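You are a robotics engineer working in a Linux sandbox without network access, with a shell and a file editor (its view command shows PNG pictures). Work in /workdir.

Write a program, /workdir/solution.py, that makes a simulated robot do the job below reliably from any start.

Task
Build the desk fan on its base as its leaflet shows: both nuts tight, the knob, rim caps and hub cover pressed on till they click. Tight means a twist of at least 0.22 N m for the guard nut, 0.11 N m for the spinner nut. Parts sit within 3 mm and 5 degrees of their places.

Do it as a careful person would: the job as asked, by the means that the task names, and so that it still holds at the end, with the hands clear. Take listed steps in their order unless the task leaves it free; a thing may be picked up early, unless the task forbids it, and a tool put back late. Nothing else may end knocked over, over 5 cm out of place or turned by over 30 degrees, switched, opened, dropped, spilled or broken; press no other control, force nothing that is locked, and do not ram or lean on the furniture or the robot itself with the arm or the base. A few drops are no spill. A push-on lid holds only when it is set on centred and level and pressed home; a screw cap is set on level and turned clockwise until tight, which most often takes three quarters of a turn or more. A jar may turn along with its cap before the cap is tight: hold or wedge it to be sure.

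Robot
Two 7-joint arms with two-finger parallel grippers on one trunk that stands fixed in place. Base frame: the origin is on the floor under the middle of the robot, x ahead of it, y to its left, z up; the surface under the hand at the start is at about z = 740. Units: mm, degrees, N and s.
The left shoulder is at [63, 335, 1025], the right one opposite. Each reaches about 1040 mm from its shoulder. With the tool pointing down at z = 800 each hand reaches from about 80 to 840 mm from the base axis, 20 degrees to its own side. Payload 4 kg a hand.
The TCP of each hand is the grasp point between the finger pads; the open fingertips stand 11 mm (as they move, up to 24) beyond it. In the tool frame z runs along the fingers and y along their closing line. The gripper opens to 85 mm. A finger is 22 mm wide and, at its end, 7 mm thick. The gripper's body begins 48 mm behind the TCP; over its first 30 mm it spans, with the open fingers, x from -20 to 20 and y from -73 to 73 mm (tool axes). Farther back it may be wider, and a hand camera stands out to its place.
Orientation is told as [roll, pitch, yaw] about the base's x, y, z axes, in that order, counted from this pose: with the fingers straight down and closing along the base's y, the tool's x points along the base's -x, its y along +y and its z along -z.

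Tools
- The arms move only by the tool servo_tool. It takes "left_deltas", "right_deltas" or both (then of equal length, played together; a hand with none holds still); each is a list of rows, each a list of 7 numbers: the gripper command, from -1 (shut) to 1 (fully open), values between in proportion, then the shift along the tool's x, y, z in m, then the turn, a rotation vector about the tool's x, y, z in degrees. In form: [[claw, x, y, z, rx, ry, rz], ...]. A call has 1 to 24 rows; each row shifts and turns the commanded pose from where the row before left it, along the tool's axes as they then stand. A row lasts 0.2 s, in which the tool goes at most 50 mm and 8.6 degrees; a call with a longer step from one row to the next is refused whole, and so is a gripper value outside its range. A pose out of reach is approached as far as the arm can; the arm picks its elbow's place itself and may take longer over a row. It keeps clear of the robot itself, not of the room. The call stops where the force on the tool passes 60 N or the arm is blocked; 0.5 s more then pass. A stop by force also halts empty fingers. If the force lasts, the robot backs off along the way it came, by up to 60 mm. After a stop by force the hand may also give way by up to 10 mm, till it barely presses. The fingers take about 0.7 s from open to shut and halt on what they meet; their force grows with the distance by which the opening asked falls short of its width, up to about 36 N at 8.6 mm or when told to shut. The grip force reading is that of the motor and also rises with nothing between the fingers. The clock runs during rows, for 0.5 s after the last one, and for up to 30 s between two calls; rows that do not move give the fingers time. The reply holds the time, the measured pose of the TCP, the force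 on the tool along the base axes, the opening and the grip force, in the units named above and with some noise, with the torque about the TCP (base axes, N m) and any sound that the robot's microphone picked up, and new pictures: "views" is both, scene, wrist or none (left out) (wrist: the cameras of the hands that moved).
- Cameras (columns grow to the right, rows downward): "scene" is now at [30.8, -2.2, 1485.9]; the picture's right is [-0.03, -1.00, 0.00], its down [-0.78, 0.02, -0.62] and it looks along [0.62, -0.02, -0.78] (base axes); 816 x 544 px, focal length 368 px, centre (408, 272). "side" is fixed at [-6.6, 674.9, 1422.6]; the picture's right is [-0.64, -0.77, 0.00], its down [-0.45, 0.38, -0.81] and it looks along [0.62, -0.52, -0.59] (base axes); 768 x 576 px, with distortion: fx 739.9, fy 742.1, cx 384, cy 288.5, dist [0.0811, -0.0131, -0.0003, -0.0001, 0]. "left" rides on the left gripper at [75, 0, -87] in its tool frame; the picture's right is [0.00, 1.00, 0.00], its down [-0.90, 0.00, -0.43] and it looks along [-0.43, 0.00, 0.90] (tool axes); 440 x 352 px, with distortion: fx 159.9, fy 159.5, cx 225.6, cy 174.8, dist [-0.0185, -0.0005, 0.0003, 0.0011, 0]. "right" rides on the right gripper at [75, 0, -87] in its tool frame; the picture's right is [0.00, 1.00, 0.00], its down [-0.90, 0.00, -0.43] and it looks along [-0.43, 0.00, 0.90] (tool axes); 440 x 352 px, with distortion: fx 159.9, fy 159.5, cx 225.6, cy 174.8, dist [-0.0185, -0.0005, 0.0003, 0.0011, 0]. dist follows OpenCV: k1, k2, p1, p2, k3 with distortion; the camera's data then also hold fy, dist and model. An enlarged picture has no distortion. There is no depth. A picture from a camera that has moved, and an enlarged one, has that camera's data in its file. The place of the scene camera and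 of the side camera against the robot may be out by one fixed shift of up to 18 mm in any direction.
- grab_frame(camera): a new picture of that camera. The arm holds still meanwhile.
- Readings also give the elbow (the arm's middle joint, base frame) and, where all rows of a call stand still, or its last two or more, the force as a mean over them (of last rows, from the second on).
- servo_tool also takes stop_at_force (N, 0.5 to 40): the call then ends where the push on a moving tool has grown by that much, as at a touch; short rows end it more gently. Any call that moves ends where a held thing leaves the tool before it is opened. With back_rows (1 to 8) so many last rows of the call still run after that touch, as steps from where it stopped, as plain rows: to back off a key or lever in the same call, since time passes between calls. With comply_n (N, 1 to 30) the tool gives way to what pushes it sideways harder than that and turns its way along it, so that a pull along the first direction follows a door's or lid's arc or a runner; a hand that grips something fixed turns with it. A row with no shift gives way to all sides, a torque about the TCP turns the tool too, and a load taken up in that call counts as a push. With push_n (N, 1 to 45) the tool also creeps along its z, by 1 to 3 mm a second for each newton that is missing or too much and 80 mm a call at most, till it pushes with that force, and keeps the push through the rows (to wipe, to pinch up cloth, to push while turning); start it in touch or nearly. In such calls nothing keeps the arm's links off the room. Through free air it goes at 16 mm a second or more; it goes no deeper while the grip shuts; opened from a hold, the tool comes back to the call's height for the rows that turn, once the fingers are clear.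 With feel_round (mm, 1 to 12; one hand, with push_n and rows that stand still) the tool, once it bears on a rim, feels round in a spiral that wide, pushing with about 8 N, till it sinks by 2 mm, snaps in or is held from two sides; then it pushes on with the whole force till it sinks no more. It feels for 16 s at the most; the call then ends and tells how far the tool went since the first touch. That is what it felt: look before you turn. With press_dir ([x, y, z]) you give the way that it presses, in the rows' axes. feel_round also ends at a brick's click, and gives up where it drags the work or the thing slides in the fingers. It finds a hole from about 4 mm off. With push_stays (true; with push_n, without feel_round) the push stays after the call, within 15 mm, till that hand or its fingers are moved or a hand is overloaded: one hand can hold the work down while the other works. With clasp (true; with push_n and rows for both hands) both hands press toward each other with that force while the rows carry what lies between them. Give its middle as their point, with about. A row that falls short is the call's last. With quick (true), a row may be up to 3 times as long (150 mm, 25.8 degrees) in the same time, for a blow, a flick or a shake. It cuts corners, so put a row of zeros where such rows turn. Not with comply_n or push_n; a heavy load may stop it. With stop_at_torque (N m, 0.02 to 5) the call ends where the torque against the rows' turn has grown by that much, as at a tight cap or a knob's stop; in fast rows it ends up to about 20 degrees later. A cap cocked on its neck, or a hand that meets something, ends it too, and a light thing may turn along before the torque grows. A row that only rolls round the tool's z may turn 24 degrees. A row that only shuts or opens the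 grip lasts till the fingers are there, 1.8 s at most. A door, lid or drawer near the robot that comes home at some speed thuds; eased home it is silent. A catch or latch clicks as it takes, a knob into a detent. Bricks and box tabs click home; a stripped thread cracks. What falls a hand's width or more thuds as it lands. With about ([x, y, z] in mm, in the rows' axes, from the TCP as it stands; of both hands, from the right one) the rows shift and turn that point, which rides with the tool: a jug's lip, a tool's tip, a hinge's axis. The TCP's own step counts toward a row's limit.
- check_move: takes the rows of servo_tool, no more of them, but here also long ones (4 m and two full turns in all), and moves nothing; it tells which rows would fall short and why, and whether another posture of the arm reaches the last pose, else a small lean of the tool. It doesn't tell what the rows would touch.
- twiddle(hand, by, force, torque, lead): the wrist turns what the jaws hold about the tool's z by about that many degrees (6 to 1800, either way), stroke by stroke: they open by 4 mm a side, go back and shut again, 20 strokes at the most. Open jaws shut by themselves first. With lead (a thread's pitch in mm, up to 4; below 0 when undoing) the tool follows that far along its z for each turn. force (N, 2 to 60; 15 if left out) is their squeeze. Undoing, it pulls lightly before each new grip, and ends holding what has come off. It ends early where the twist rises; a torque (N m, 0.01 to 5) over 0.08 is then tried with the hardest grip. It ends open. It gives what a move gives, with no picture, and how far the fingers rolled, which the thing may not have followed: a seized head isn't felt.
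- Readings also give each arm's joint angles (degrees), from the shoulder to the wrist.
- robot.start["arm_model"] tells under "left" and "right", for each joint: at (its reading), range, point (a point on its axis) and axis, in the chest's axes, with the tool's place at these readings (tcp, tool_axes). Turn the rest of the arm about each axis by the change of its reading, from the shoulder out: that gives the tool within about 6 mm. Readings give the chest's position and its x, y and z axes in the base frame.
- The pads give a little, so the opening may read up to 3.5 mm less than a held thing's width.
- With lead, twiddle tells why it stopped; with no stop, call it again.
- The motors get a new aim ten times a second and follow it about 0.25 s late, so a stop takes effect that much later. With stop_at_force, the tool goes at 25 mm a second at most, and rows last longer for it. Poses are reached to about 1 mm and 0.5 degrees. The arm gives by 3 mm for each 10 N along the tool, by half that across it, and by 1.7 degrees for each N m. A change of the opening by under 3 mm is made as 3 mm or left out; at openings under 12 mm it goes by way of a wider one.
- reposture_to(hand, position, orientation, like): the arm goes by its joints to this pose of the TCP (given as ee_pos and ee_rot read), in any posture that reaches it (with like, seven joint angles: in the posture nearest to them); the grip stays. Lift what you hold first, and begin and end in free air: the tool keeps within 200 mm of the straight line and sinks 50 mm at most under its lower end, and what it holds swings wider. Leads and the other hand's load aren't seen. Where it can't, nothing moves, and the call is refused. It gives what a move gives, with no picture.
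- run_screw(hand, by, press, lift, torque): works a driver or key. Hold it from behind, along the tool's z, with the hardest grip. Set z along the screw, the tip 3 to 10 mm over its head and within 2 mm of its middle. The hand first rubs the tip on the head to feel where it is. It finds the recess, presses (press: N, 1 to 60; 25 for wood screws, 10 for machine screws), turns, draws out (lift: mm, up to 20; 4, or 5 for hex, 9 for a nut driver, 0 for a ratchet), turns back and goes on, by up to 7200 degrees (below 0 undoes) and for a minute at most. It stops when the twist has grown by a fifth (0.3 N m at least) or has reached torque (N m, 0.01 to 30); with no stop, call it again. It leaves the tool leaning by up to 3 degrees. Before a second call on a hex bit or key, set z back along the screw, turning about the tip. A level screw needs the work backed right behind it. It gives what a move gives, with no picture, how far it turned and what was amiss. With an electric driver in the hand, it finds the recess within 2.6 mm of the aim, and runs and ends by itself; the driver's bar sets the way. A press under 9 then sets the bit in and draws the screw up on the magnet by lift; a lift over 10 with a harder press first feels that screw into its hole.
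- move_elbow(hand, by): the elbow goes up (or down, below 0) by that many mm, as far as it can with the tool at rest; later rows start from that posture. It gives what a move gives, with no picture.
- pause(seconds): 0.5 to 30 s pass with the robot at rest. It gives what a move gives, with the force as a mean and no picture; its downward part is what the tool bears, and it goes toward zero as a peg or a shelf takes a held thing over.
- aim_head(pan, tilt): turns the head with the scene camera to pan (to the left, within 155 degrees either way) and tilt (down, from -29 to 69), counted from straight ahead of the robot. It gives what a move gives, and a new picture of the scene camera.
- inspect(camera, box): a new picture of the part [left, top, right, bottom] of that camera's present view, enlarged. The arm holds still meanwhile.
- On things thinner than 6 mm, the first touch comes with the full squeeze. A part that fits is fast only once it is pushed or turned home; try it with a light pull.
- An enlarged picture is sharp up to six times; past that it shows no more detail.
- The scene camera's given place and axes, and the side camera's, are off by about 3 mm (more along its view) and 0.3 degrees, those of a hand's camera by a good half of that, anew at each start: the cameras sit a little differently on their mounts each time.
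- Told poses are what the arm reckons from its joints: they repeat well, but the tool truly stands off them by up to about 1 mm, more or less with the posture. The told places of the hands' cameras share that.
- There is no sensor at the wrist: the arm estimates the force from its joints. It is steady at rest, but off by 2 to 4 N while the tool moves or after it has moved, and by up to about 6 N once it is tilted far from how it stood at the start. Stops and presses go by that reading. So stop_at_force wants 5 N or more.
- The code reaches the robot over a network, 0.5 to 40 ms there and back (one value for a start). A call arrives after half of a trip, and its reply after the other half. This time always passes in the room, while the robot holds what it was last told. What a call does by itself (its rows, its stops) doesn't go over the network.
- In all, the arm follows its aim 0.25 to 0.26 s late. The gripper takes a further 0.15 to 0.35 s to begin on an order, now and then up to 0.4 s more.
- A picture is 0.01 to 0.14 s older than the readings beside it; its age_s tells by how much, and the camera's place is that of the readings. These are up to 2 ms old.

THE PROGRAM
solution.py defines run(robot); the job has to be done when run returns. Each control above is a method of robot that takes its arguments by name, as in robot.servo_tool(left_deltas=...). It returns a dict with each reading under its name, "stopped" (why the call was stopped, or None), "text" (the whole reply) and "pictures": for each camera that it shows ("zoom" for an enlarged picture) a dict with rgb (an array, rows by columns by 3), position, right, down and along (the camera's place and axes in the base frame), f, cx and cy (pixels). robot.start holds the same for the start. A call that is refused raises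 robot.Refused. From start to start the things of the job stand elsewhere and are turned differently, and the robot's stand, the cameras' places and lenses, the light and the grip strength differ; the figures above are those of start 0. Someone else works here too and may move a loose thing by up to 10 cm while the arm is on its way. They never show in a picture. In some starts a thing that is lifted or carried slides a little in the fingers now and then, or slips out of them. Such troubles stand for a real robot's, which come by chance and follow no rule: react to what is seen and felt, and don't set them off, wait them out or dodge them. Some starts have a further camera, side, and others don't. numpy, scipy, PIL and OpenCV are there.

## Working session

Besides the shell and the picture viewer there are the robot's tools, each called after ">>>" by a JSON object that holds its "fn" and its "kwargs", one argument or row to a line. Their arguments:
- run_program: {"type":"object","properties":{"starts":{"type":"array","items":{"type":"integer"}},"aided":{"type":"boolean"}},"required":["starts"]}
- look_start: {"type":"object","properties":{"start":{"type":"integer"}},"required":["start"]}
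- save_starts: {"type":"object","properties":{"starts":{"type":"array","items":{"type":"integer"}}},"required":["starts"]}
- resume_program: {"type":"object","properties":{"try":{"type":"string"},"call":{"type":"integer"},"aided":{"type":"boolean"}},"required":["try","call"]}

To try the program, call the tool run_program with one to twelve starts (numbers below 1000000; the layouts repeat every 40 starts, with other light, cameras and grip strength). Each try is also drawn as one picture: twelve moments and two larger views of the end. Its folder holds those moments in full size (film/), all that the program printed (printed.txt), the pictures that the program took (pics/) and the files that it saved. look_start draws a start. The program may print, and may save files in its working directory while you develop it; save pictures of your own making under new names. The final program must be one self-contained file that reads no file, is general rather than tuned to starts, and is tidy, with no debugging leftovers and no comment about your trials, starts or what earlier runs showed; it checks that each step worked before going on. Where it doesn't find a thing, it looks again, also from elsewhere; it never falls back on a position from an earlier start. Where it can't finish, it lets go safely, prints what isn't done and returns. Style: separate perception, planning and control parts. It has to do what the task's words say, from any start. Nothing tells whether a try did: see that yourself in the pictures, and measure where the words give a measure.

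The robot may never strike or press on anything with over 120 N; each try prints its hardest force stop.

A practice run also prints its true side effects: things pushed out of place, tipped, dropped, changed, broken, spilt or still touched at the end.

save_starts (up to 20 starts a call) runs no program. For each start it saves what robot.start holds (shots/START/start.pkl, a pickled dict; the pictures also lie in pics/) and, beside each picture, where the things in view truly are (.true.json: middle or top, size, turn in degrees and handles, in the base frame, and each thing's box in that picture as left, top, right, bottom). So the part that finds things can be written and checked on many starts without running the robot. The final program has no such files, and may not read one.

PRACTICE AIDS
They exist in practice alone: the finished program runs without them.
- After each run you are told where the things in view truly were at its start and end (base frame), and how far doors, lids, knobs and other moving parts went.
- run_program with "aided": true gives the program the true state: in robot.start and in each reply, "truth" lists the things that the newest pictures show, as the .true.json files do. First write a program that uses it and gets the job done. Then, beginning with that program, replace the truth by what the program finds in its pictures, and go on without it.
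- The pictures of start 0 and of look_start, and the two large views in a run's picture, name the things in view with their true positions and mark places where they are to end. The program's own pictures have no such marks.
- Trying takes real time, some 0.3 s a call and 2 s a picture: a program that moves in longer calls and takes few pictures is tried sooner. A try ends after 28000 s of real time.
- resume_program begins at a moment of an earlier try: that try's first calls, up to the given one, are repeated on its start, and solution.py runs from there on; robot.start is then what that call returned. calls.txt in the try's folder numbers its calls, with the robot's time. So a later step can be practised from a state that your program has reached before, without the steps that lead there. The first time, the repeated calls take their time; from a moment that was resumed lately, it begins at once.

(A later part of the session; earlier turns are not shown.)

View /workdir/runs/062_start330/film.png

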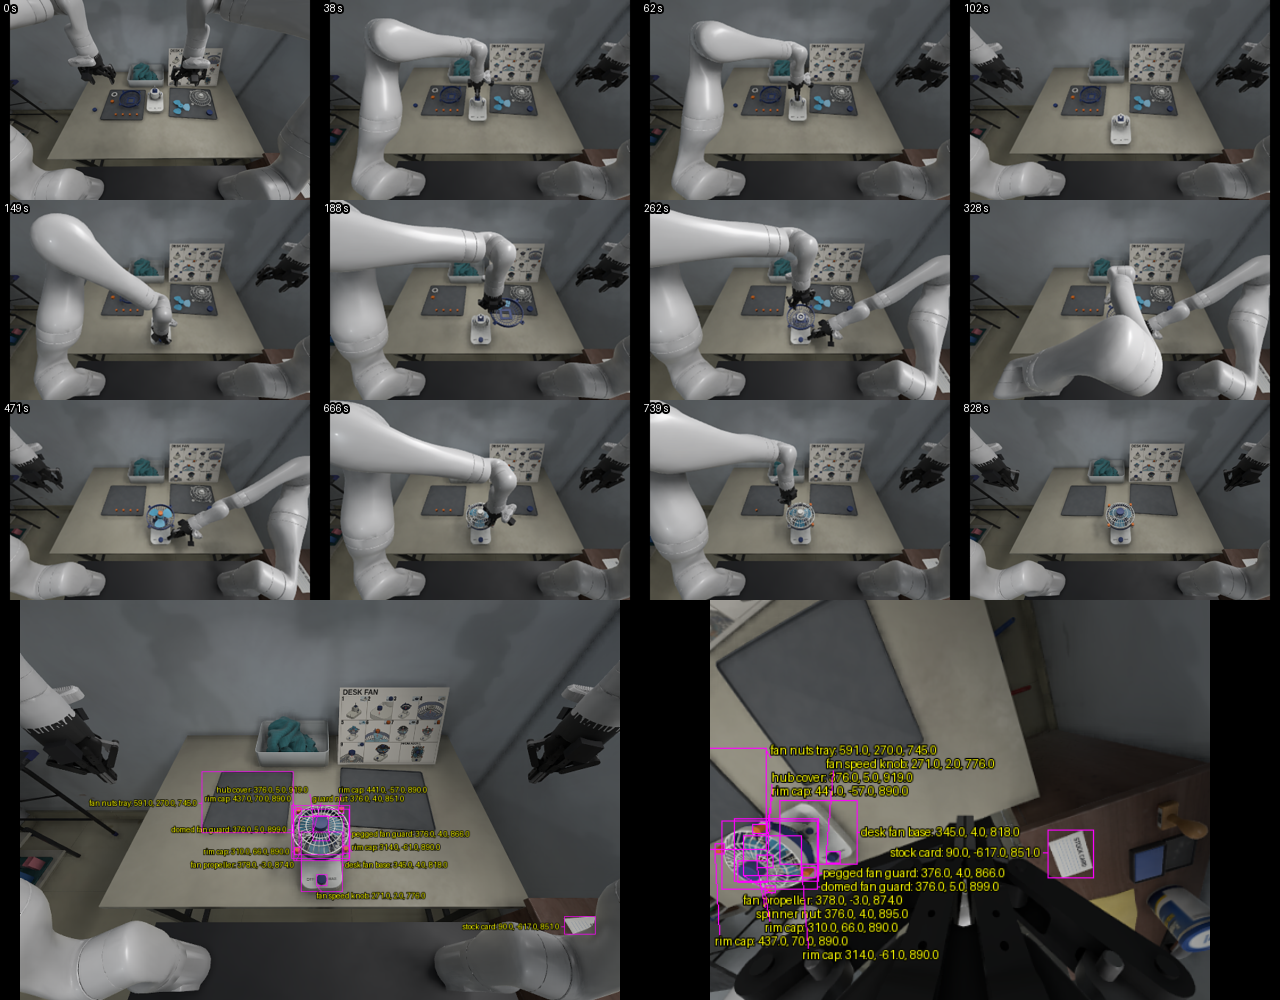

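```bash
cd /workdir && for s in 321 326 329 331; do echo == $s; n=$(grep -n "aim_head" runs/062_start$s/calls.txt | tail -1 | cut -d: -f1); sed -n "$((n-16)),$((n+10))p" runs/062_start$s/calls.txt | tr '\n' ';'; echo; done; ls runs/062_start321/pics | grep png | sed -n '95,130p' | tr '\n' ' '
```

```text
== 321
255 576.5 s servo_tool;256 576.5 s inspect;257 580.0 s servo_tool;258 581.1 s reposture_to;259 583.5 s servo_tool;260 583.5 s inspect;261 587.1 s servo_tool;262 587.1 s inspect;263 588.2 s servo_tool;264 592.3 s servo_tool;265 593.4 s servo_tool;266 594.5 s servo_tool;267 595.2 s servo_tool;268 599.5 s servo_tool;269 601.8 s servo_tool;270 602.5 s servo_tool;271 603.5 s aim_head;272 603.5 s inspect;273 603.7 s inspect;274 608.8 s servo_tool;275 608.8 s inspect;276 610.2 s servo_tool;277 612.0 s servo_tool;278 612.1 s inspect;279 612.4 s inspect;280 612.6 s inspect;281 613.6 s servo_tool;
== 326
291 657.1 s servo_tool;292 658.6 s servo_tool;293 659.9 s servo_tool;294 661.6 s servo_tool;295 663.5 s servo_tool;296 663.5 s inspect;297 667.1 s servo_tool;298 667.1 s inspect;299 668.2 s servo_tool;300 672.3 s servo_tool;301 673.4 s servo_tool;302 674.5 s servo_tool;303 675.2 s servo_tool;304 679.5 s servo_tool;305 682.0 s servo_tool;306 682.7 s servo_tool;307 683.7 s aim_head;308 683.7 s inspect;309 684.0 s inspect;310 688.4 s servo_tool;311 688.4 s inspect;312 689.8 s servo_tool;313 690.9 s servo_tool;314 690.9 s inspect;315 691.3 s inspect;316 691.5 s inspect;317 692.8 s servo_tool;
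== 329
285 630.2 s servo_tool;286 631.7 s servo_tool;287 633.0 s servo_tool;288 634.8 s servo_tool;289 638.5 s servo_tool;290 638.5 s inspect;291 642.1 s servo_tool;292 642.1 s inspect;293 643.3 s servo_tool;294 647.4 s servo_tool;295 648.7 s servo_tool;296 650.1 s servo_tool;297 650.8 s servo_tool;298 655.1 s servo_tool;299 657.7 s servo_tool;300 658.4 s servo_tool;301 659.4 s aim_head;302 659.5 s inspect;303 659.8 s inspect;304 664.0 s servo_tool;305 664.0 s inspect;306 665.7 s servo_tool;307 666.8 s servo_tool;308 666.9 s inspect;309 667.2 s inspect;310 667.5 s inspect;311 668.5 s servo_tool;
== 331
58 85.7 s inspect;59 87.1 s servo_tool;60 92.4 s servo_tool;61 93.9 s servo_tool;62 93.9 s inspect;63 97.5 s servo_tool;64 97.5 s inspect;65 98.6 s servo_tool;66 102.7 s servo_tool;67 104.0 s servo_tool;68 105.3 s servo_tool;69 106.0 s servo_tool;70 110.3 s servo_tool;71 112.8 s servo_tool;72 115.0 s reposture_to;73 115.8 s servo_tool;74 116.8 s aim_head;75 116.8 s inspect;76 117.0 s inspect;77 120.8 s servo_tool;78 121.7 s servo_tool;79 121.7 s inspect;80 123.1 s servo_tool;81 126.2 s servo_tool;82 126.2 s inspect;83 126.2 s inspect;84 126.3 s inspect;
409_zoom.png 417_zoom.png 419_zoom.png 420_zoom.png 433_zoom.png 435_zoom.png 443_zoom.png 445_zoom.png 446_zoom.png 
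```

```bash
cd /workdir && ls runs/062_start321/pics | grep png | tr '\n' ' '; echo;  ls runs/062_start331/pics | grep png | head -40| tr '\n' ' '
```

```text
000_left.png 000_right.png 000_scene.png 000_side.png 007_scene.png 008_zoom.png 009_zoom.png 011_zoom.png 012_zoom.png 015_zoom.png 017_zoom.png 033_zoom.png 034_zoom.png 035_zoom.png 040_zoom.png 041_zoom.png 045_zoom.png 046_zoom.png 054_zoom.png 055_zoom.png 056_zoom.png 061_zoom.png 062_zoom.png 067_zoom.png 068_zoom.png 072_zoom.png 074_zoom.png 083_zoom.png 085_zoom.png 086_zoom.png 102_zoom.png 104_zoom.png 112_zoom.png 113_zoom.png 123_zoom.png 126_zoom.png 128_zoom.png 136_zoom.png 138_zoom.png 139_zoom.png 150_zoom.png 159_zoom.png 160_zoom.png 161_zoom.png 184_zoom.png 185_zoom.png 186_zoom.png 194_zoom.png 197_zoom.png 204_zoom.png 205_zoom.png 214_zoom.png 218_zoom.png 220_zoom.png 228_zoom.png 230_zoom.png 231_zoom.png 240_zoom.png 248_zoom.png 249_zoom.png 250_zoom.png 271_zoom.png 272_zoom.png 273_zoom.png 281_zoom.png 283_zoom.png 290_zoom.png 291_zoom.png 298_zoom.png 303_zoom.png 305_zoom.png 314_scene.png 315_zoom.png 316_zoom.png 318_zoom.png 321_zoom.png 322_zoom.png 323_zoom.png 327_zoom.png 329_zoom.png 337_zoom.png 339_zoom.png 340_zoom.png 354_zoom.png 356_zoom.png 365_zoom.png 367_zoom.png 368_zoom.png 381_zoom.png 383_zoom.png 391_zoom.png 393_zoom.png 394_zoom.png 407_zoom.png 409_zoom.png 417_zoom.png 419_zoom.png 420_zoom.png 433_zoom.png 435_zoom.png 443_zoom.png 445_zoom.png 446_zoom.png 
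000_left.png 000_right.png 000_scene.png 000_side.png 007_scene.png 008_zoom.png 009_zoom.png 011_zoom.png 012_zoom.png 015_zoom.png 017_zoom.png 034_zoom.png 035_zoom.png 036_zoom.png 041_zoom.png 042_zoom.png 046_zoom.png 047_zoom.png 056_zoom.png 057_zoom.png 058_zoom.png 063_zoom.png 064_zoom.png 068_zoom.png 069_zoom.png 075_zoom.png 078_zoom.png 090_scene.png 091_zoom.png 092_zoom.png 095_zoom.png 099_zoom.png 100_zoom.png 101_zoom.png 106_zoom.png 109_zoom.png 118_zoom.png 121_zoom.png 122_zoom.png 142_zoom.png 
```

```bash
cd /workdir && python3 - <<'E'
from PIL import Image, ImageDraw
import glob,os
rows=[]
for s in (321,326,329,331):
    fs=sorted(glob.glob(f'runs/062_start{s}/pics/*.png'))
    i=[k for k,f in enumerate(fs) if f.endswith('scene.png')][-1]
    first=[k for k,f in enumerate(fs) if f.endswith('scene.png')][1]
    rows.append([fs[first+1],fs[i-1],fs[i+1]])
W,H=520,347
m=Image.new('RGB',(W*3,H*4))
for r,row in enumerate(rows):
    for c,f in enumerate(row):
        im=Image.open(f).convert('RGB').resize((W,H)); ImageDraw.Draw(im).text((4,4),f[9:],fill='yellow'); m.paste(im,(c*W,r*H))
m.save('tmp/m.png')
E
```

```text
(no output)
```

View /workdir/tmp/m.png

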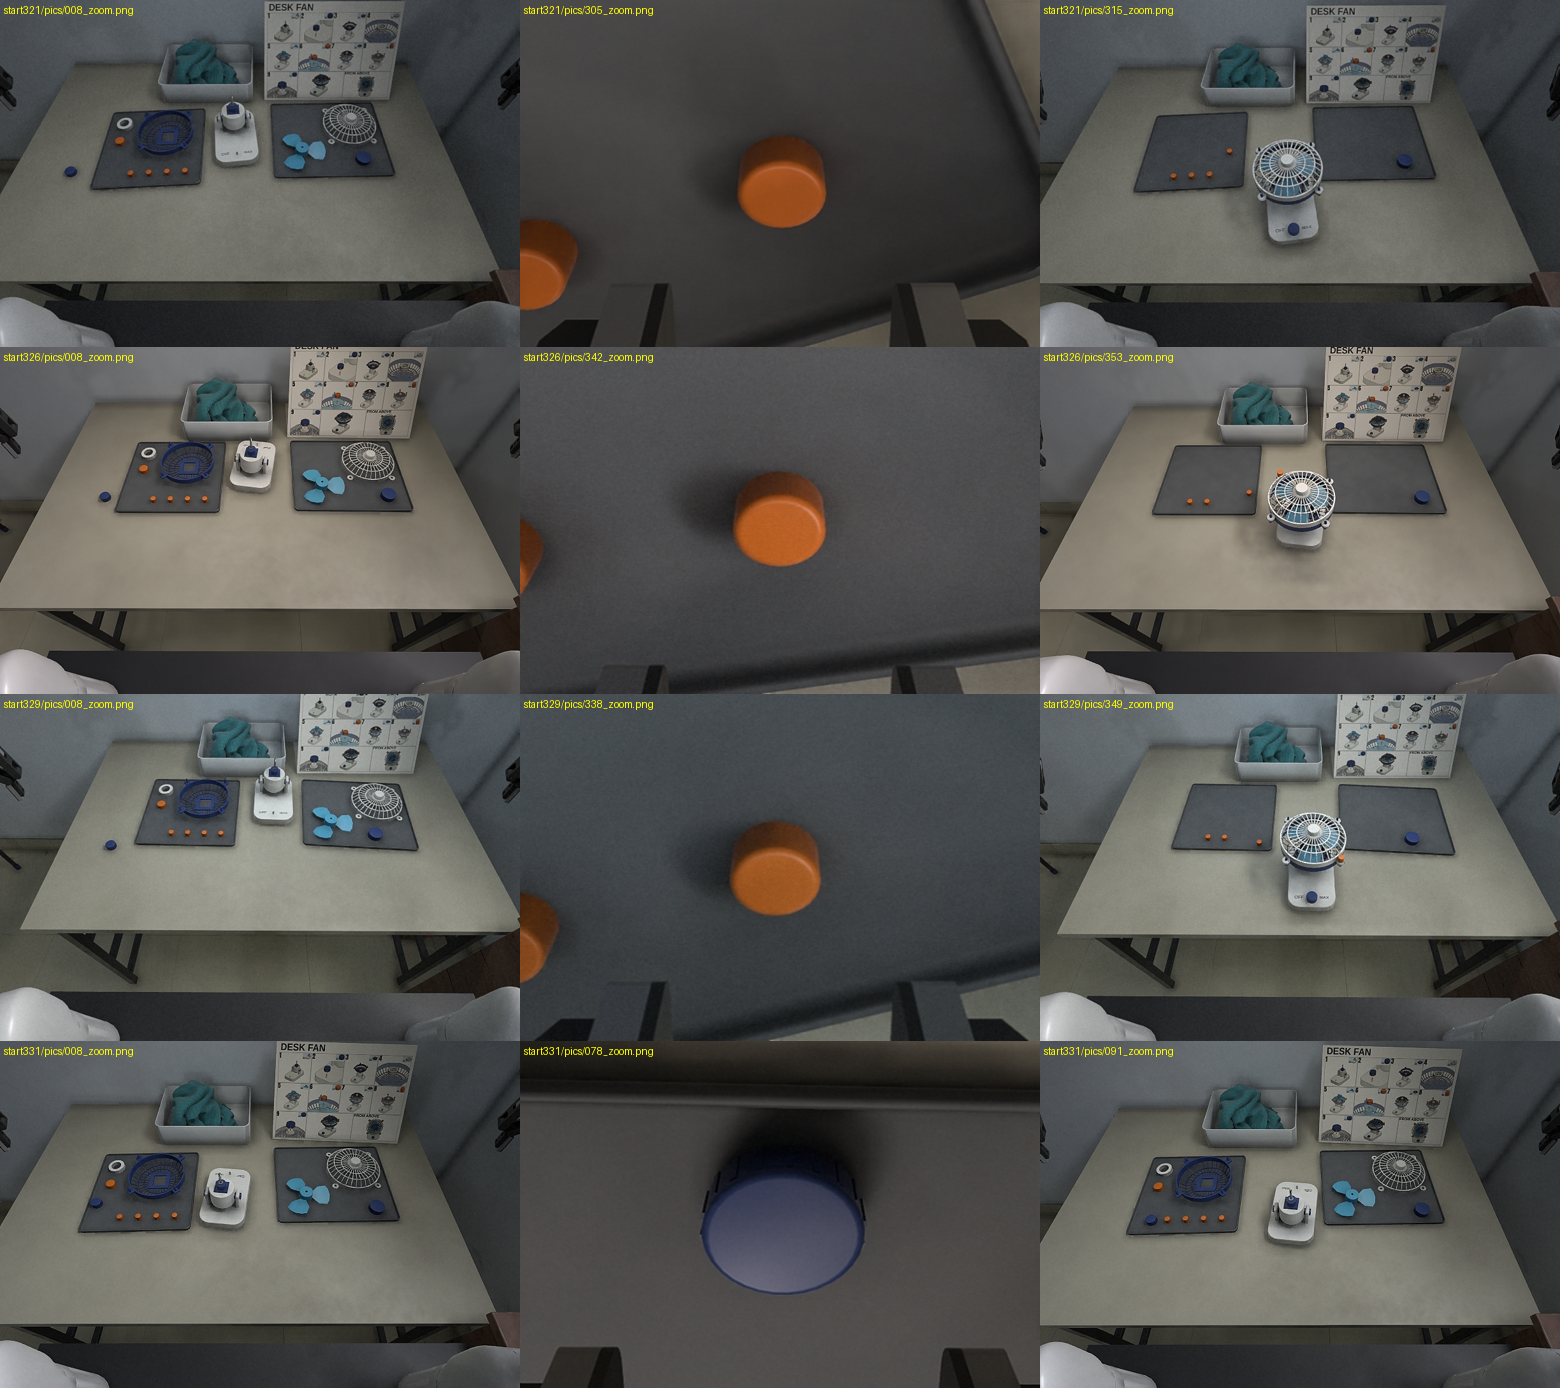

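>>> {"fn": "run_program", "kwargs": {
  "starts": [332,333,334,335,336,337,338,339,340,341,342,343]
}}

```text
start 332: the program ran to its end; ended at 814 s after 401 calls; force stops 0; side effects: none; picture: runs/063_start332/film.png
truly, at the start (base frame, mm): desk fan base middle [574.0, 90.0, 818.0], turned -91.0 degrees; pegged fan guard middle [641.0, 285.0, 770.0], turned -90.0 degrees; fan propeller middle [554.0, -122.0, 757.0], turned -94.0 degrees; domed fan guard middle [643.0, -278.0, 767.0], turned -94.0 degrees; guard nut middle [696.0, 425.0, 750.0], turned -90.0 degrees; spinner nut middle [626.0, 425.0, 751.0], turned -90.0 degrees; rim cap middle [509.0, 370.0, 751.0], turned -90.0 degrees; rim cap middle [509.0, 320.0, 751.0], turned -90.0 degrees; rim cap middle [509.0, 270.0, 751.0], turned -90.0 degrees; rim cap middle [509.0, 220.0, 751.0], turned -90.0 degrees; hub cover middle [515.0, -322.0, 752.0], turned -82.0 degrees; fan speed knob middle [458.0, 494.0, 748.0], turned -136.0 degrees; fan blade tray middle [604.0, -203.0, 745.0], turned -94.0 degrees; fan nuts tray middle [611.0, 325.0, 745.0], turned -90.0 degrees
truly, at the end (base frame, mm): desk fan base middle [405.0, 39.0, 818.0], turned -91.0 degrees; pegged fan guard middle [436.0, 39.0, 866.0], turned -91.0 degrees; fan propeller middle [437.0, 31.0, 874.0], turned -81.0 degrees; domed fan guard middle [436.0, 39.0, 899.0], turned -91.0 degrees; guard nut middle [436.0, 39.0, 851.0], turned -139.0 degrees; spinner nut middle [436.0, 39.0, 895.0], turned -123.0 degrees; rim cap middle [373.0, 103.0, 890.0], turned -144.0 degrees; rim cap middle [500.0, 102.0, 890.0], turned -44.0 degrees; rim cap middle [499.0, -26.0, 890.0], turned -119.0 degrees;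 rim cap middle [372.0, -24.0, 890.0], turned 144.0 degrees; hub cover middle [436.0, 39.0, 919.0], turned -29.0 degrees; fan speed knob middle [331.0, 40.0, 776.0], turned -139.0 degrees; stock card middle [90.0, -567.0, 851.0], turned -176.0 degrees; fan nuts tray middle [611.0, 325.0, 745.0], turned -90.0 degrees
Fitted the knob.
Fitted the pegged guard.
Fitted the guard nut.
Fitted the propeller.
Fitted the spinner nut.
Fitted the domed guard.
Fitted the rim cap.
Fitted the rim cap.
Fitted the rim cap.
Fitted the rim cap.
Fitted the hub cover.

start 333: the program ran to its end; ended at 865 s after 431 calls; force stops 0; side effects: none; picture: runs/063_start333/film.png
truly, at the start (base frame, mm): desk fan base middle [707.0, 16.0, 818.0], turned 80.0 degrees; pegged fan guard middle [718.0, 239.0, 770.0], turned -93.0 degrees; fan propeller middle [644.0, -196.0, 757.0], turned -92.0 degrees; domed fan guard middle [737.0, -348.0, 767.0], turned -92.0 degrees; guard nut middle [780.0, 376.0, 750.0], turned -93.0 degrees; spinner nut middle [710.0, 379.0, 751.0], turned -93.0 degrees; rim cap middle [591.0, 330.0, 751.0], turned -93.0 degrees; rim cap middle [588.0, 280.0, 751.0], turned -93.0 degrees; rim cap middle [586.0, 230.0, 751.0], turned -93.0 degrees; rim cap middle [583.0, 180.0, 751.0], turned -93.0 degrees; hub cover middle [786.0, -207.0, 752.0], turned -47.0 degrees; fan speed knob middle [641.0, 388.0, 752.0], turned -93.0 degrees; fan nuts tray middle [690.0, 280.0, 745.0], turned -93.0 degrees
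truly, at the end (base frame, mm): desk fan base middle [547.0, -2.0, 818.0], turned 81.0 degrees; pegged fan guard middle [516.0, 2.0, 866.0], turned -98.0 degrees; fan propeller middle [518.0, -5.0, 874.0], turned -75.0 degrees; domed fan guard middle [517.0, 2.0, 899.0], turned -8.0 degrees; guard nut middle [516.0, 3.0, 851.0], turned -142.0 degrees; spinner nut middle [516.0, 3.0, 895.0], turned -132.0 degrees; rim cap middle [570.0, -70.0, 890.0], turned -142.0 degrees; rim cap middle [444.0, -52.0, 890.0], turned -39.0 degrees; rim cap middle [462.0, 74.0, 890.0], turned -143.0 degrees; rim cap middle [588.0, 56.0, 890.0], turned -33.0 degrees; hub cover middle [517.0, 2.0, 919.0], turned -152.0 degrees; fan speed knob middle [620.0, -13.0, 776.0], turned -116.0 degrees; stock card middle [190.0, -617.0, 851.0], turned -176.0 degrees
Fitted the knob.
Fitted the pegged guard.
Fitted the guard nut.
Fitted the propeller.
Fitted the spinner nut.
Fitted the domed guard.
Fitted the rim cap.
Fitted the rim cap.
Fitted the rim cap.
Fitted the rim cap.
Trouble: the hub cover is not seen in the fingers.
Fitted the hub cover.

start 334: the program ran to its end; ended at 911 s after 434 calls; force stops 0; side effects: none; picture: runs/063_start334/film.png
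truly, at the start (base frame, mm): desk fan base middle [630.0, 20.0, 818.0], turned -77.0 degrees; pegged fan guard middle [641.0, 235.0, 770.0], turned -90.0 degrees; fan propeller middle [536.0, -199.0, 757.0], turned -83.0 degrees; domed fan guard middle [652.0, -335.0, 767.0], turned -83.0 degrees; guard nut middle [696.0, 375.0, 750.0], turned -90.0 degrees; spinner nut middle [626.0, 375.0, 751.0], turned -90.0 degrees; rim cap middle [509.0, 320.0, 751.0], turned -90.0 degrees; rim cap middle [509.0, 270.0, 751.0], turned -90.0 degrees; rim cap middle [509.0, 220.0, 751.0], turned -90.0 degrees; rim cap middle [509.0, 170.0, 751.0], turned -90.0 degrees; hub cover middle [464.0, -314.0, 753.0], turned 7.0 degrees; fan speed knob middle [526.0, 475.0, 748.0], turned -107.0 degrees; fan blade tray middle [601.0, -269.0, 745.0], turned -83.0 degrees; fan nuts tray middle [611.0, 275.0, 745.0], turned -90.0 degrees; desk fan leaflet middle [875.0, -280.0, 873.0], turned -90.0 degrees
truly, at the end (base frame, mm): desk fan base middle [419.0, -19.0, 818.0], turned -77.0 degrees; pegged fan guard middle [450.0, -12.0, 866.0], turned -77.0 degrees; fan propeller middle [453.0, -19.0, 874.0], turned -58.0 degrees; domed fan guard middle [450.0, -12.0, 899.0], turned -77.0 degrees; guard nut middle [450.0, -12.0, 851.0], turned -150.0 degrees; spinner nut middle [450.0, -12.0, 895.0], turned -135.0 degrees; rim cap middle [373.0, 35.0, 890.0], turned -87.0 degrees; rim cap middle [497.0, 64.0, 890.0], turned -16.0 degrees; rim cap middle [526.0, -60.0, 890.0], turned -108.0 degrees; rim cap middle [402.0, -89.0, 890.0], turned 161.0 degrees; hub cover middle [450.0, -12.0, 919.0], turned 87.0 degrees; fan speed knob middle [347.0, -36.0, 776.0], turned -160.0 degrees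; stock card middle [90.0, -617.0, 851.0], turned -176.0 degrees
Fitted the knob.
Fitted the pegged guard.
Fitted the guard nut.
Fitted the propeller.
Fitted the spinner nut.
Fitted the domed guard.
Fitted the rim cap.
Fitted the rim cap.
Fitted the rim cap.
Fitted the rim cap.
Fitted the hub cover.

start 335: the program ran to its end; ended at 860 s after 429 calls; force stops 0; side effects: none; picture: runs/063_start335/film.png
truly, at the start (base frame, mm): desk fan base middle [688.0, 20.0, 818.0], turned 95.0 degrees; pegged fan guard middle [660.0, 240.0, 770.0], turned -91.0 degrees; fan propeller middle [589.0, -214.0, 757.0], turned -86.0 degrees; domed fan guard middle [698.0, -356.0, 767.0], turned -86.0 degrees; guard nut middle [718.0, 379.0, 750.0], turned -91.0 degrees; spinner nut middle [648.0, 380.0, 751.0], turned -91.0 degrees; rim cap middle [530.0, 328.0, 751.0], turned -91.0 degrees; rim cap middle [529.0, 278.0, 751.0], turned -91.0 degrees; rim cap middle [527.0, 228.0, 751.0], turned -91.0 degrees; rim cap middle [526.0, 178.0, 751.0], turned -91.0 degrees; hub cover middle [715.0, -216.0, 752.0], turned -56.0 degrees; fan speed knob middle [518.0, 494.0, 748.0], turned 76.0 degrees; fan blade tray middle [650.0, -288.0, 745.0], turned -86.0 degrees; fan nuts tray middle [631.0, 281.0, 745.0], turned -91.0 degrees
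truly, at the end (base frame, mm): desk fan base middle [546.0, -7.0, 818.0], turned 95.0 degrees; pegged fan guard middle [515.0, -9.0, 866.0], turned -85.0 degrees; fan propeller middle [518.0, -16.0, 874.0], turned -66.0 degrees; domed fan guard middle [516.0, -9.0, 899.0], turned -85.0 degrees; guard nut middle [515.0, -9.0, 851.0], turned -103.0 degrees; spinner nut middle [515.0, -9.0, 895.0], turned -132.0 degrees; rim cap middle [584.0, -67.0, 890.0], turned -133.0 degrees; rim cap middle [457.0, -77.0, 890.0], turned 149.0 degrees; rim cap middle [447.0, 49.0, 890.0], turned -124.0 degrees; rim cap middle [574.0, 59.0, 890.0], turned -23.0 degrees; hub cover middle [516.0, -9.0, 919.0], turned -31.0 degrees; fan speed knob middle [620.0, -1.0, 776.0], turned 30.0 degrees; stock card middle [140.0, -617.0, 851.0], turned -176.0 degrees
Fitted the knob.
Fitted the pegged guard.
Trouble: the fingers did not get the guard nut.
Fitted the guard nut.
Fitted the propeller.
Fitted the spinner nut.
Fitted the domed guard.
Fitted the rim cap.
Fitted the rim cap.
Fitted the rim cap.
Fitted the rim cap.
Fitted the hub cover.

start 336: the program ran to its end; ended at 822 s after 398 calls; force stops 0; side effects: none; picture: runs/063_start336/film.png
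truly, at the start (base frame, mm): desk fan base middle [621.0, 90.0, 818.0], turned -90.0 degrees; pegged fan guard middle [631.0, 294.0, 770.0], turned -87.0 degrees; fan propeller middle [549.0, -133.0, 757.0], turned -94.0 degrees; domed fan guard middle [636.0, -288.0, 767.0], turned -94.0 degrees; guard nut middle [679.0, 436.0, 750.0], turned -87.0 degrees; spinner nut middle [609.0, 433.0, 751.0], turned -87.0 degrees; rim cap middle [495.0, 373.0, 751.0], turned -87.0 degrees; rim cap middle [497.0, 323.0, 751.0], turned -87.0 degrees; rim cap middle [500.0, 273.0, 751.0], turned -87.0 degrees; rim cap middle [502.0, 223.0, 751.0], turned -87.0 degrees; hub cover middle [507.0, -241.0, 752.0], turned -106.0 degrees; fan speed knob middle [504.0, 456.0, 752.0], turned -88.0 degrees; fan blade tray middle [598.0, -214.0, 745.0], turned -94.0 degrees; fan nuts tray middle [599.0, 332.0, 745.0], turned -87.0 degrees
truly, at the end (base frame, mm): desk fan base middle [410.0, 41.0, 818.0], turned -89.0 degrees; pegged fan guard middle [441.0, 42.0, 866.0], turned -89.0 degrees; fan propeller middle [443.0, 34.0, 874.0], turned -78.0 degrees; domed fan guard middle [442.0, 42.0, 899.0], turned -89.0 degrees; guard nut middle [441.0, 42.0, 851.0], turned -140.0 degrees; spinner nut middle [441.0, 42.0, 895.0], turned -142.0 degrees; rim cap middle [376.0, 104.0, 890.0], turned -147.0 degrees; rim cap middle [503.0, 107.0, 890.0], turned -44.0 degrees; rim cap middle [507.0, -20.0, 890.0], turned -117.0 degrees; rim cap middle [379.0, -24.0, 890.0], turned 159.0 degrees; hub cover middle [442.0, 42.0, 919.0], turned -71.0 degrees; fan speed knob middle [336.0, 40.0, 776.0], turned 150.0 degrees; stock card middle [90.0, -567.0, 851.0], turned -176.0 degrees; fan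 nuts tray middle [599.0, 332.0, 745.0], turned -87.0 degrees
Fitted the knob.
Fitted the pegged guard.
Fitted the guard nut.
Fitted the propeller.
Fitted the spinner nut.
Fitted the domed guard.
Fitted the rim cap.
Fitted the rim cap.
Fitted the rim cap.
Fitted the rim cap.
Fitted the hub cover.

start 337: the program ran to its end; ended at 823 s after 406 calls; force stops 0; side effects: none; picture: runs/063_start337/film.png
truly, at the start (base frame, mm): desk fan base middle [573.0, -75.0, 818.0], turned -96.0 degrees; pegged fan guard middle [641.0, 135.0, 770.0], turned -90.0 degrees; fan propeller middle [552.0, -323.0, 757.0], turned -92.0 degrees; domed fan guard middle [645.0, -476.0, 767.0], turned -92.0 degrees; guard nut middle [696.0, 275.0, 750.0], turned -90.0 degrees; spinner nut middle [626.0, 275.0, 751.0], turned -90.0 degrees; rim cap middle [509.0, 220.0, 751.0], turned -90.0 degrees; rim cap middle [509.0, 170.0, 751.0], turned -90.0 degrees; rim cap middle [509.0, 120.0, 751.0], turned -90.0 degrees; rim cap middle [509.0, 70.0, 751.0], turned -90.0 degrees; hub cover middle [524.0, -510.0, 752.0], turned 180.0 degrees; fan speed knob middle [557.0, 408.0, 748.0], turned 21.0 degrees; fan nuts tray middle [611.0, 175.0, 745.0], turned -90.0 degrees; fan blade tray middle [604.0, -402.0, 745.0], turned -92.0 degrees
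truly, at the end (base frame, mm): desk fan base middle [393.0, -105.0, 818.0], turned -95.0 degrees; pegged fan guard middle [424.0, -107.0, 866.0], turned -95.0 degrees; fan propeller middle [427.0, -114.0, 874.0], turned -67.0 degrees; domed fan guard middle [424.0, -108.0, 899.0], turned -5.0 degrees; guard nut middle [424.0, -107.0, 851.0], turned -135.0 degrees; spinner nut middle [424.0, -107.0, 895.0], turned -129.0 degrees; rim cap middle [367.0, -38.0, 890.0], turned -128.0 degrees; rim cap middle [493.0, -50.0, 890.0], turned -16.0 degrees; rim cap middle [482.0, -177.0, 890.0], turned -119.0 degrees; rim cap middle [355.0, -165.0, 890.0], turned 150.0 degrees; hub cover middle [424.0, -108.0, 919.0], turned -131.0 degrees; fan speed knob middle [319.0, -98.0, 776.0], turned -30.0 degrees; fan blade tray middle [604.0, -402.0, 745.0], turned -92.0 degrees
Fitted the knob.
Fitted the pegged guard.
Fitted the guard nut.
Fitted the propeller.
Fitted the spinner nut.
Fitted the domed guard.
Fitted the rim cap.
Fitted the rim cap.
Fitted the rim cap.
Fitted the rim cap.
Fitted the hub cover.

start 338: the program ran to its end; ended at 808 s after 401 calls; force stops 0; side effects: none; picture: runs/063_start338/film.png
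truly, at the start (base frame, mm): desk fan base middle [626.0, -69.0, 818.0], turned -84.0 degrees; pegged fan guard middle [691.0, 135.0, 770.0], turned -90.0 degrees; fan propeller middle [586.0, -323.0, 757.0], turned -89.0 degrees; domed fan guard middle [686.0, -471.0, 767.0], turned -89.0 degrees; guard nut middle [746.0, 275.0, 750.0], turned -90.0 degrees; spinner nut middle [676.0, 275.0, 751.0], turned -90.0 degrees; rim cap middle [559.0, 220.0, 751.0], turned -90.0 degrees; rim cap middle [559.0, 170.0, 751.0], turned -90.0 degrees; rim cap middle [559.0, 120.0, 751.0], turned -90.0 degrees; rim cap middle [559.0, 70.0, 751.0], turned -90.0 degrees; hub cover middle [527.0, -491.0, 752.0], turned 12.0 degrees; fan speed knob middle [526.0, 382.0, 748.0], turned 102.0 degrees; fan nuts tray middle [661.0, 175.0, 745.0], turned -90.0 degrees
truly, at the end (base frame, mm): desk fan base middle [415.0, -100.0, 818.0], turned -84.0 degrees; pegged fan guard middle [446.0, -97.0, 866.0], turned -84.0 degrees; fan propeller middle [451.0, -103.0, 874.0], turned -53.0 degrees; domed fan guard middle [445.0, -97.0, 899.0], turned 6.0 degrees; guard nut middle [446.0, -97.0, 851.0], turned -141.0 degrees; spinner nut middle [446.0, -97.0, 895.0], turned -130.0 degrees; rim cap middle [376.0, -40.0, 890.0], turned -128.0 degrees; rim cap middle [502.0, -27.0, 890.0], turned -25.0 degrees; rim cap middle [516.0, -154.0, 890.0], turned -98.0 degrees; rim cap middle [389.0, -167.0, 890.0], turned 172.0 degrees; hub cover middle [445.0, -97.0, 919.0], turned 60.0 degrees; fan speed knob middle [342.0, -107.0, 776.0], turned 64.0 degrees; stock card middle [140.0, -717.0, 851.0], turned -176.0 degrees; fan blade tray middle [642.0, -399.0, 745.0], turned -89.0 degrees
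Fitted the knob.
Fitted the pegged guard.
Fitted the guard nut.
Fitted the propeller.
Fitted the spinner nut.
Fitted the domed guard.
Fitted the rim cap.
Fitted the rim cap.
Fitted the rim cap.
Fitted the rim cap.
Fitted the hub cover.

start 339: the program ran to its end; ended at 821 s after 406 calls; force stops 0; side effects: none; picture: runs/063_start339/film.png
truly, at the start (base frame, mm): desk fan base middle [554.0, 15.0, 818.0], turned 91.0 degrees; pegged fan guard middle [607.0, 217.0, 770.0], turned -88.0 degrees; fan propeller middle [536.0, -207.0, 757.0], turned -85.0 degrees; domed fan guard middle [646.0, -347.0, 767.0], turned -85.0 degrees; guard nut middle [657.0, 359.0, 750.0], turned -88.0 degrees; spinner nut middle [587.0, 357.0, 751.0], turned -88.0 degrees; rim cap middle [472.0, 297.0, 751.0], turned -88.0 degrees; rim cap middle [473.0, 247.0, 751.0], turned -88.0 degrees; rim cap middle [475.0, 197.0, 751.0], turned -88.0 degrees; rim cap middle [477.0, 147.0, 751.0], turned -88.0 degrees; hub cover middle [495.0, -328.0, 752.0], turned 59.0 degrees; fan speed knob middle [507.0, 461.0, 748.0], turned 118.0 degrees; fan blade tray middle [597.0, -279.0, 745.0], turned -85.0 degrees; fan nuts tray middle [575.0, 256.0, 745.0], turned -88.0 degrees; desk fan leaflet middle [875.0, -280.0, 873.0], turned -90.0 degrees
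truly, at the end (base frame, mm): desk fan base middle [454.0, -35.0, 818.0], turned 91.0 degrees; pegged fan guard middle [423.0, -36.0, 866.0], turned -88.0 degrees; fan propeller middle [427.0, -42.0, 874.0], turned -56.0 degrees; domed fan guard middle [422.0, -35.0, 899.0], turned 2.0 degrees; guard nut middle [423.0, -36.0, 851.0], turned -134.0 degrees; spinner nut middle [423.0, -36.0, 895.0], turned -129.0 degrees; rim cap middle [488.0, -97.0, 890.0], turned -122.0 degrees; rim cap middle [361.0, -101.0, 890.0], turned 154.0 degrees; rim cap middle [357.0, 26.0, 890.0], turned -128.0 degrees; rim cap middle [484.0, 30.0, 890.0], turned -15.0 degrees; hub cover middle [422.0, -35.0, 919.0], turned 104.0 degrees; fan speed knob middle [528.0, -34.0, 776.0], turned 65.0 degrees; stock card middle [90.0, -617.0, 851.0], turned -176.0 degrees; fan blade tray middle [597.0, -279.0, 745.0], turned -85.0 degrees; fan nuts tray middle [575.0, 256.0, 745.0], turned -88.0 degrees
Fitted the knob.
Fitted the pegged guard.
Fitted the guard nut.
Fitted the propeller.
Fitted the spinner nut.
Fitted the domed guard.
Fitted the rim cap.
Fitted the rim cap.
Fitted the rim cap.
Fitted the rim cap.
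Fitted the hub cover.

start 340: the program ran to its end; ended at 857 s after 419 calls; force stops 0; side effects: none; picture: runs/063_start340/film.png
truly, at the start (base frame, mm): desk fan base middle [660.0, -67.0, 818.0], turned 86.0 degrees; pegged fan guard middle [668.0, 140.0, 770.0], turned -87.0 degrees; fan propeller middle [489.0, -353.0, 755.0], turned 158.0 degrees; domed fan guard middle [674.0, -453.0, 767.0], turned -168.0 degrees; guard nut middle [715.0, 283.0, 750.0], turned -87.0 degrees; spinner nut middle [645.0, 279.0, 751.0], turned -87.0 degrees; rim cap middle [531.0, 218.0, 751.0], turned -87.0 degrees; rim cap middle [534.0, 168.0, 751.0], turned -87.0 degrees; rim cap middle [537.0, 118.0, 751.0], turned -87.0 degrees; rim cap middle [539.0, 68.0, 751.0], turned -87.0 degrees; hub cover middle [677.0, -306.0, 752.0], turned -171.0 degrees; fan speed knob middle [533.0, 403.0, 748.0], turned -164.0 degrees; fan nuts tray middle [636.0, 178.0, 745.0], turned -87.0 degrees
truly, at the end (base frame, mm): desk fan base middle [469.0, -106.0, 818.0], turned 86.0 degrees; pegged fan guard middle [438.0, -104.0, 866.0], turned -95.0 degrees; fan propeller middle [430.0, -105.0, 874.0], turned -175.0 degrees; domed fan guard middle [438.0, -104.0, 899.0], turned -95.0 degrees; guard nut middle [438.0, -104.0, 851.0], turned -137.0 degrees; spinner nut middle [438.0, -104.0, 895.0], turned -125.0 degrees; rim cap middle [495.0, -173.0, 890.0], turned -122.0 degrees; rim cap middle [369.0, -162.0, 890.0], turned 149.0 degrees; rim cap middle [380.0, -35.0, 890.0], turned -125.0 degrees; rim cap middle [507.0, -47.0, 890.0], turned -19.0 degrees; hub cover middle [438.0, -104.0, 919.0], turned -143.0 degrees; fan speed knob middle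 [542.0, -112.0, 776.0], turned 137.0 degrees; stock card middle [140.0, -717.0, 851.0], turned -176.0 degrees; fan blade tray middle [658.0, -397.0, 745.0], turned -94.0 degrees
Fitted the knob.
Fitted the pegged guard.
Fitted the guard nut.
Fitted the propeller.
Fitted the spinner nut.
Fitted the domed guard.
Fitted the rim cap.
Fitted the rim cap.
Fitted the rim cap.
Fitted the rim cap.
Fitted the hub cover.

start 341: the program ran to its end; ended at 811 s after 399 calls; force stops 0; side effects: none; picture: runs/063_start341/film.png
truly, at the start (base frame, mm): desk fan base middle [667.0, 20.0, 818.0], turned -105.0 degrees; pegged fan guard middle [669.0, 284.0, 770.0], turned -85.0 degrees; fan propeller middle [594.0, -198.0, 757.0], turned -87.0 degrees; domed fan guard middle [699.0, -342.0, 767.0], turned -87.0 degrees; guard nut middle [710.0, 429.0, 750.0], turned -85.0 degrees; spinner nut middle [640.0, 422.0, 751.0], turned -85.0 degrees; rim cap middle [529.0, 356.0, 751.0], turned -85.0 degrees; rim cap middle [534.0, 307.0, 751.0], turned -85.0 degrees; rim cap middle [539.0, 257.0, 751.0], turned -85.0 degrees; rim cap middle [544.0, 207.0, 751.0], turned -85.0 degrees; hub cover middle [566.0, -328.0, 752.0], turned 50.0 degrees; fan speed knob middle [555.0, 438.0, 752.0], turned -150.0 degrees; fan nuts tray middle [635.0, 321.0, 745.0], turned -85.0 degrees; fan blade tray middle [653.0, -272.0, 745.0], turned -87.0 degrees
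truly, at the end (base frame, mm): desk fan base middle [497.0, 17.0, 818.0], turned -104.0 degrees; pegged fan guard middle [528.0, 9.0, 866.0], turned -104.0 degrees; fan propeller middle [530.0, 2.0, 874.0], turned -69.0 degrees; domed fan guard middle [529.0, 9.0, 899.0], turned -14.0 degrees; guard nut middle [528.0, 9.0, 851.0], turned -130.0 degrees; spinner nut middle [528.0, 9.0, 895.0], turned -133.0 degrees; rim cap middle [482.0, 86.0, 890.0], turned -149.0 degrees; rim cap middle [605.0, 55.0, 890.0], turned -55.0 degrees; rim cap middle [574.0, -69.0, 890.0], turned -144.0 degrees; rim cap middle [451.0, -37.0, 890.0], turned -44.0 degrees; hub cover middle [529.0, 9.0, 919.0], turned 88.0 degrees; fan speed knob middle [426.0, 35.0, 776.0], turned 66.0 degrees; stock card middle [140.0, -617.0, 851.0], turned -176.0 degrees; fan nuts tray middle [635.0, 321.0, 745.0], turned -85.0 degrees
Fitted the knob.
Fitted the pegged guard.
Fitted the guard nut.
Fitted the propeller.
Fitted the spinner nut.
Fitted the domed guard.
Fitted the rim cap.
Fitted the rim cap.
Fitted the rim cap.
Fitted the rim cap.
Fitted the hub cover.

start 342: the program ran to its end; ended at 819 s after 399 calls; force stops 0; side effects: none; picture: runs/063_start342/film.png
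truly, at the start (base frame, mm): desk fan base middle [613.0, -87.0, 818.0], turned -98.0 degrees; pegged fan guard middle [641.0, 135.0, 770.0], turned -90.0 degrees; fan propeller middle [544.0, -286.0, 757.0], turned -93.0 degrees; domed fan guard middle [634.0, -440.0, 767.0], turned -93.0 degrees; guard nut middle [696.0, 275.0, 750.0], turned -90.0 degrees; spinner nut middle [626.0, 275.0, 751.0], turned -90.0 degrees; rim cap middle [509.0, 220.0, 751.0], turned -90.0 degrees; rim cap middle [509.0, 170.0, 751.0], turned -90.0 degrees; rim cap middle [509.0, 120.0, 751.0], turned -90.0 degrees; rim cap middle [509.0, 70.0, 751.0], turned -90.0 degrees; hub cover middle [706.0, -289.0, 752.0], turned -18.0 degrees; fan speed knob middle [390.0, 293.0, 748.0], turned 156.0 degrees; fan blade tray middle [595.0, -366.0, 745.0], turned -93.0 degrees; fan nuts tray middle [611.0, 175.0, 745.0], turned -90.0 degrees
truly, at the end (base frame, mm): desk fan base middle [402.0, -106.0, 818.0], turned -98.0 degrees; pegged fan guard middle [432.0, -110.0, 866.0], turned -98.0 degrees; fan propeller middle [436.0, -117.0, 874.0], turned -65.0 degrees; domed fan guard middle [433.0, -110.0, 899.0], turned -8.0 degrees; guard nut middle [433.0, -110.0, 851.0], turned -145.0 degrees; spinner nut middle [433.0, -110.0, 895.0], turned -129.0 degrees; rim cap middle [378.0, -39.0, 890.0], turned -136.0 degrees; rim cap middle [504.0, -56.0, 890.0], turned -33.0 degrees; rim cap middle [487.0, -182.0, 890.0], turned -120.0 degrees; rim cap middle [361.0, -165.0, 890.0], turned 150.0 degrees; hub cover middle [433.0, -110.0, 919.0], turned -118.0 degrees; fan speed knob middle [329.0, -96.0, 776.0], turned 113.0 degrees; fan blade tray middle [595.0, -366.0, 745.0], turned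 -93.0 degrees
Fitted the knob.
Fitted the pegged guard.
Fitted the guard nut.
Fitted the propeller.
Fitted the spinner nut.
Fitted the domed guard.
Fitted the rim cap.
Fitted the rim cap.
Fitted the rim cap.
Fitted the rim cap.
Fitted the hub cover.

start 343: the program ran to its end; ended at 827 s after 401 calls; force stops 0; side effects: none; picture: runs/063_start343/film.png
truly, at the start (base frame, mm): desk fan base middle [611.0, -31.0, 818.0], turned 81.0 degrees; pegged fan guard middle [614.0, 193.0, 770.0], turned -89.0 degrees; fan propeller middle [570.0, -234.0, 757.0], turned 75.0 degrees; domed fan guard middle [644.0, -411.0, 767.0], turned -91.0 degrees; guard nut middle [666.0, 335.0, 750.0], turned -89.0 degrees; spinner nut middle [596.0, 333.0, 751.0], turned -89.0 degrees; rim cap middle [480.0, 276.0, 751.0], turned -89.0 degrees; rim cap middle [482.0, 226.0, 751.0], turned -89.0 degrees; rim cap middle [483.0, 176.0, 751.0], turned -89.0 degrees; rim cap middle [484.0, 126.0, 751.0], turned -89.0 degrees; hub cover middle [518.0, -404.0, 752.0], turned 102.0 degrees; fan speed knob middle [463.0, 434.0, 748.0], turned -61.0 degrees; fan blade tray middle [603.0, -338.0, 745.0], turned -91.0 degrees; fan nuts tray middle [583.0, 233.0, 745.0], turned -89.0 degrees
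truly, at the end (base frame, mm): desk fan base middle [500.0, -75.0, 818.0], turned 85.0 degrees; pegged fan guard middle [469.0, -73.0, 866.0], turned -94.0 degrees; fan propeller middle [467.0, -66.0, 874.0], turned 109.0 degrees; domed fan guard middle [469.0, -73.0, 899.0], turned -4.0 degrees; guard nut middle [469.0, -73.0, 851.0], turned -137.0 degrees; spinner nut middle [469.0, -73.0, 895.0], turned -146.0 degrees; rim cap middle [528.0, -141.0, 890.0], turned -138.0 degrees; rim cap middle [401.0, -131.0, 890.0], turned 139.0 degrees; rim cap middle [411.0, -4.0, 890.0], turned -138.0 degrees; rim cap middle [538.0, -14.0, 890.0], turned -24.0 degrees; hub cover middle [469.0, -73.0, 919.0], turned 126.0 degrees; fan speed knob middle [574.0, -82.0, 776.0], turned -113.0 degrees; fan blade tray middle [603.0, -338.0, 745.0], turned -91.0 degrees; stock card middle [90.0, -667.0, 851.0], turned -176.0 degrees
Fitted the knob.
Fitted the pegged guard.
Fitted the guard nut.
Fitted the propeller.
Fitted the spinner nut.
Fitted the domed guard.
Fitted the rim cap.
Fitted the rim cap.
Fitted the rim cap.
Fitted the rim cap.
Fitted the hub cover.
```

```bash
cd /workdir && cat tmp/nuts.py
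```

```text
import pickle,glob,sys,os
def wrap(a): return (a+180)%360-180
for d in sorted(sum((glob.glob(f'/workdir/runs/{p}_start*') for p in sys.argv[1:]),[])):
    out=os.path.basename(d).ljust(14)
    for nm,tn in (('guard_nut','guard nut'),('spinner_nut','spinner nut')):
        fs=sorted(glob.glob(f'{d}/o*_locate_seated_{nm}.pkl')); seq=[]
        for f in fs:
            t=pickle.load(open(f,'rb'))['truth'] or []
            n=[u for u in t if u['name']==tn]; b=[u for u in t if u['name'] in('desk fan base',)]
            if n and b: seq.append((n[0]['yaw']-b[0]['yaw'],n[0]['foot_top_z'][0],b[0]['yaw']))
        if len(seq)>1: out+=f" | {nm} {wrap(seq[-1][0]-seq[-2][0]):5.0f} z {seq[-2][1]:.0f}->{seq[-1][1]:.0f} base {wrap(seq[-1][2]-seq[-2][2]):3.0f} n{len(seq)}"
    print(out)
```

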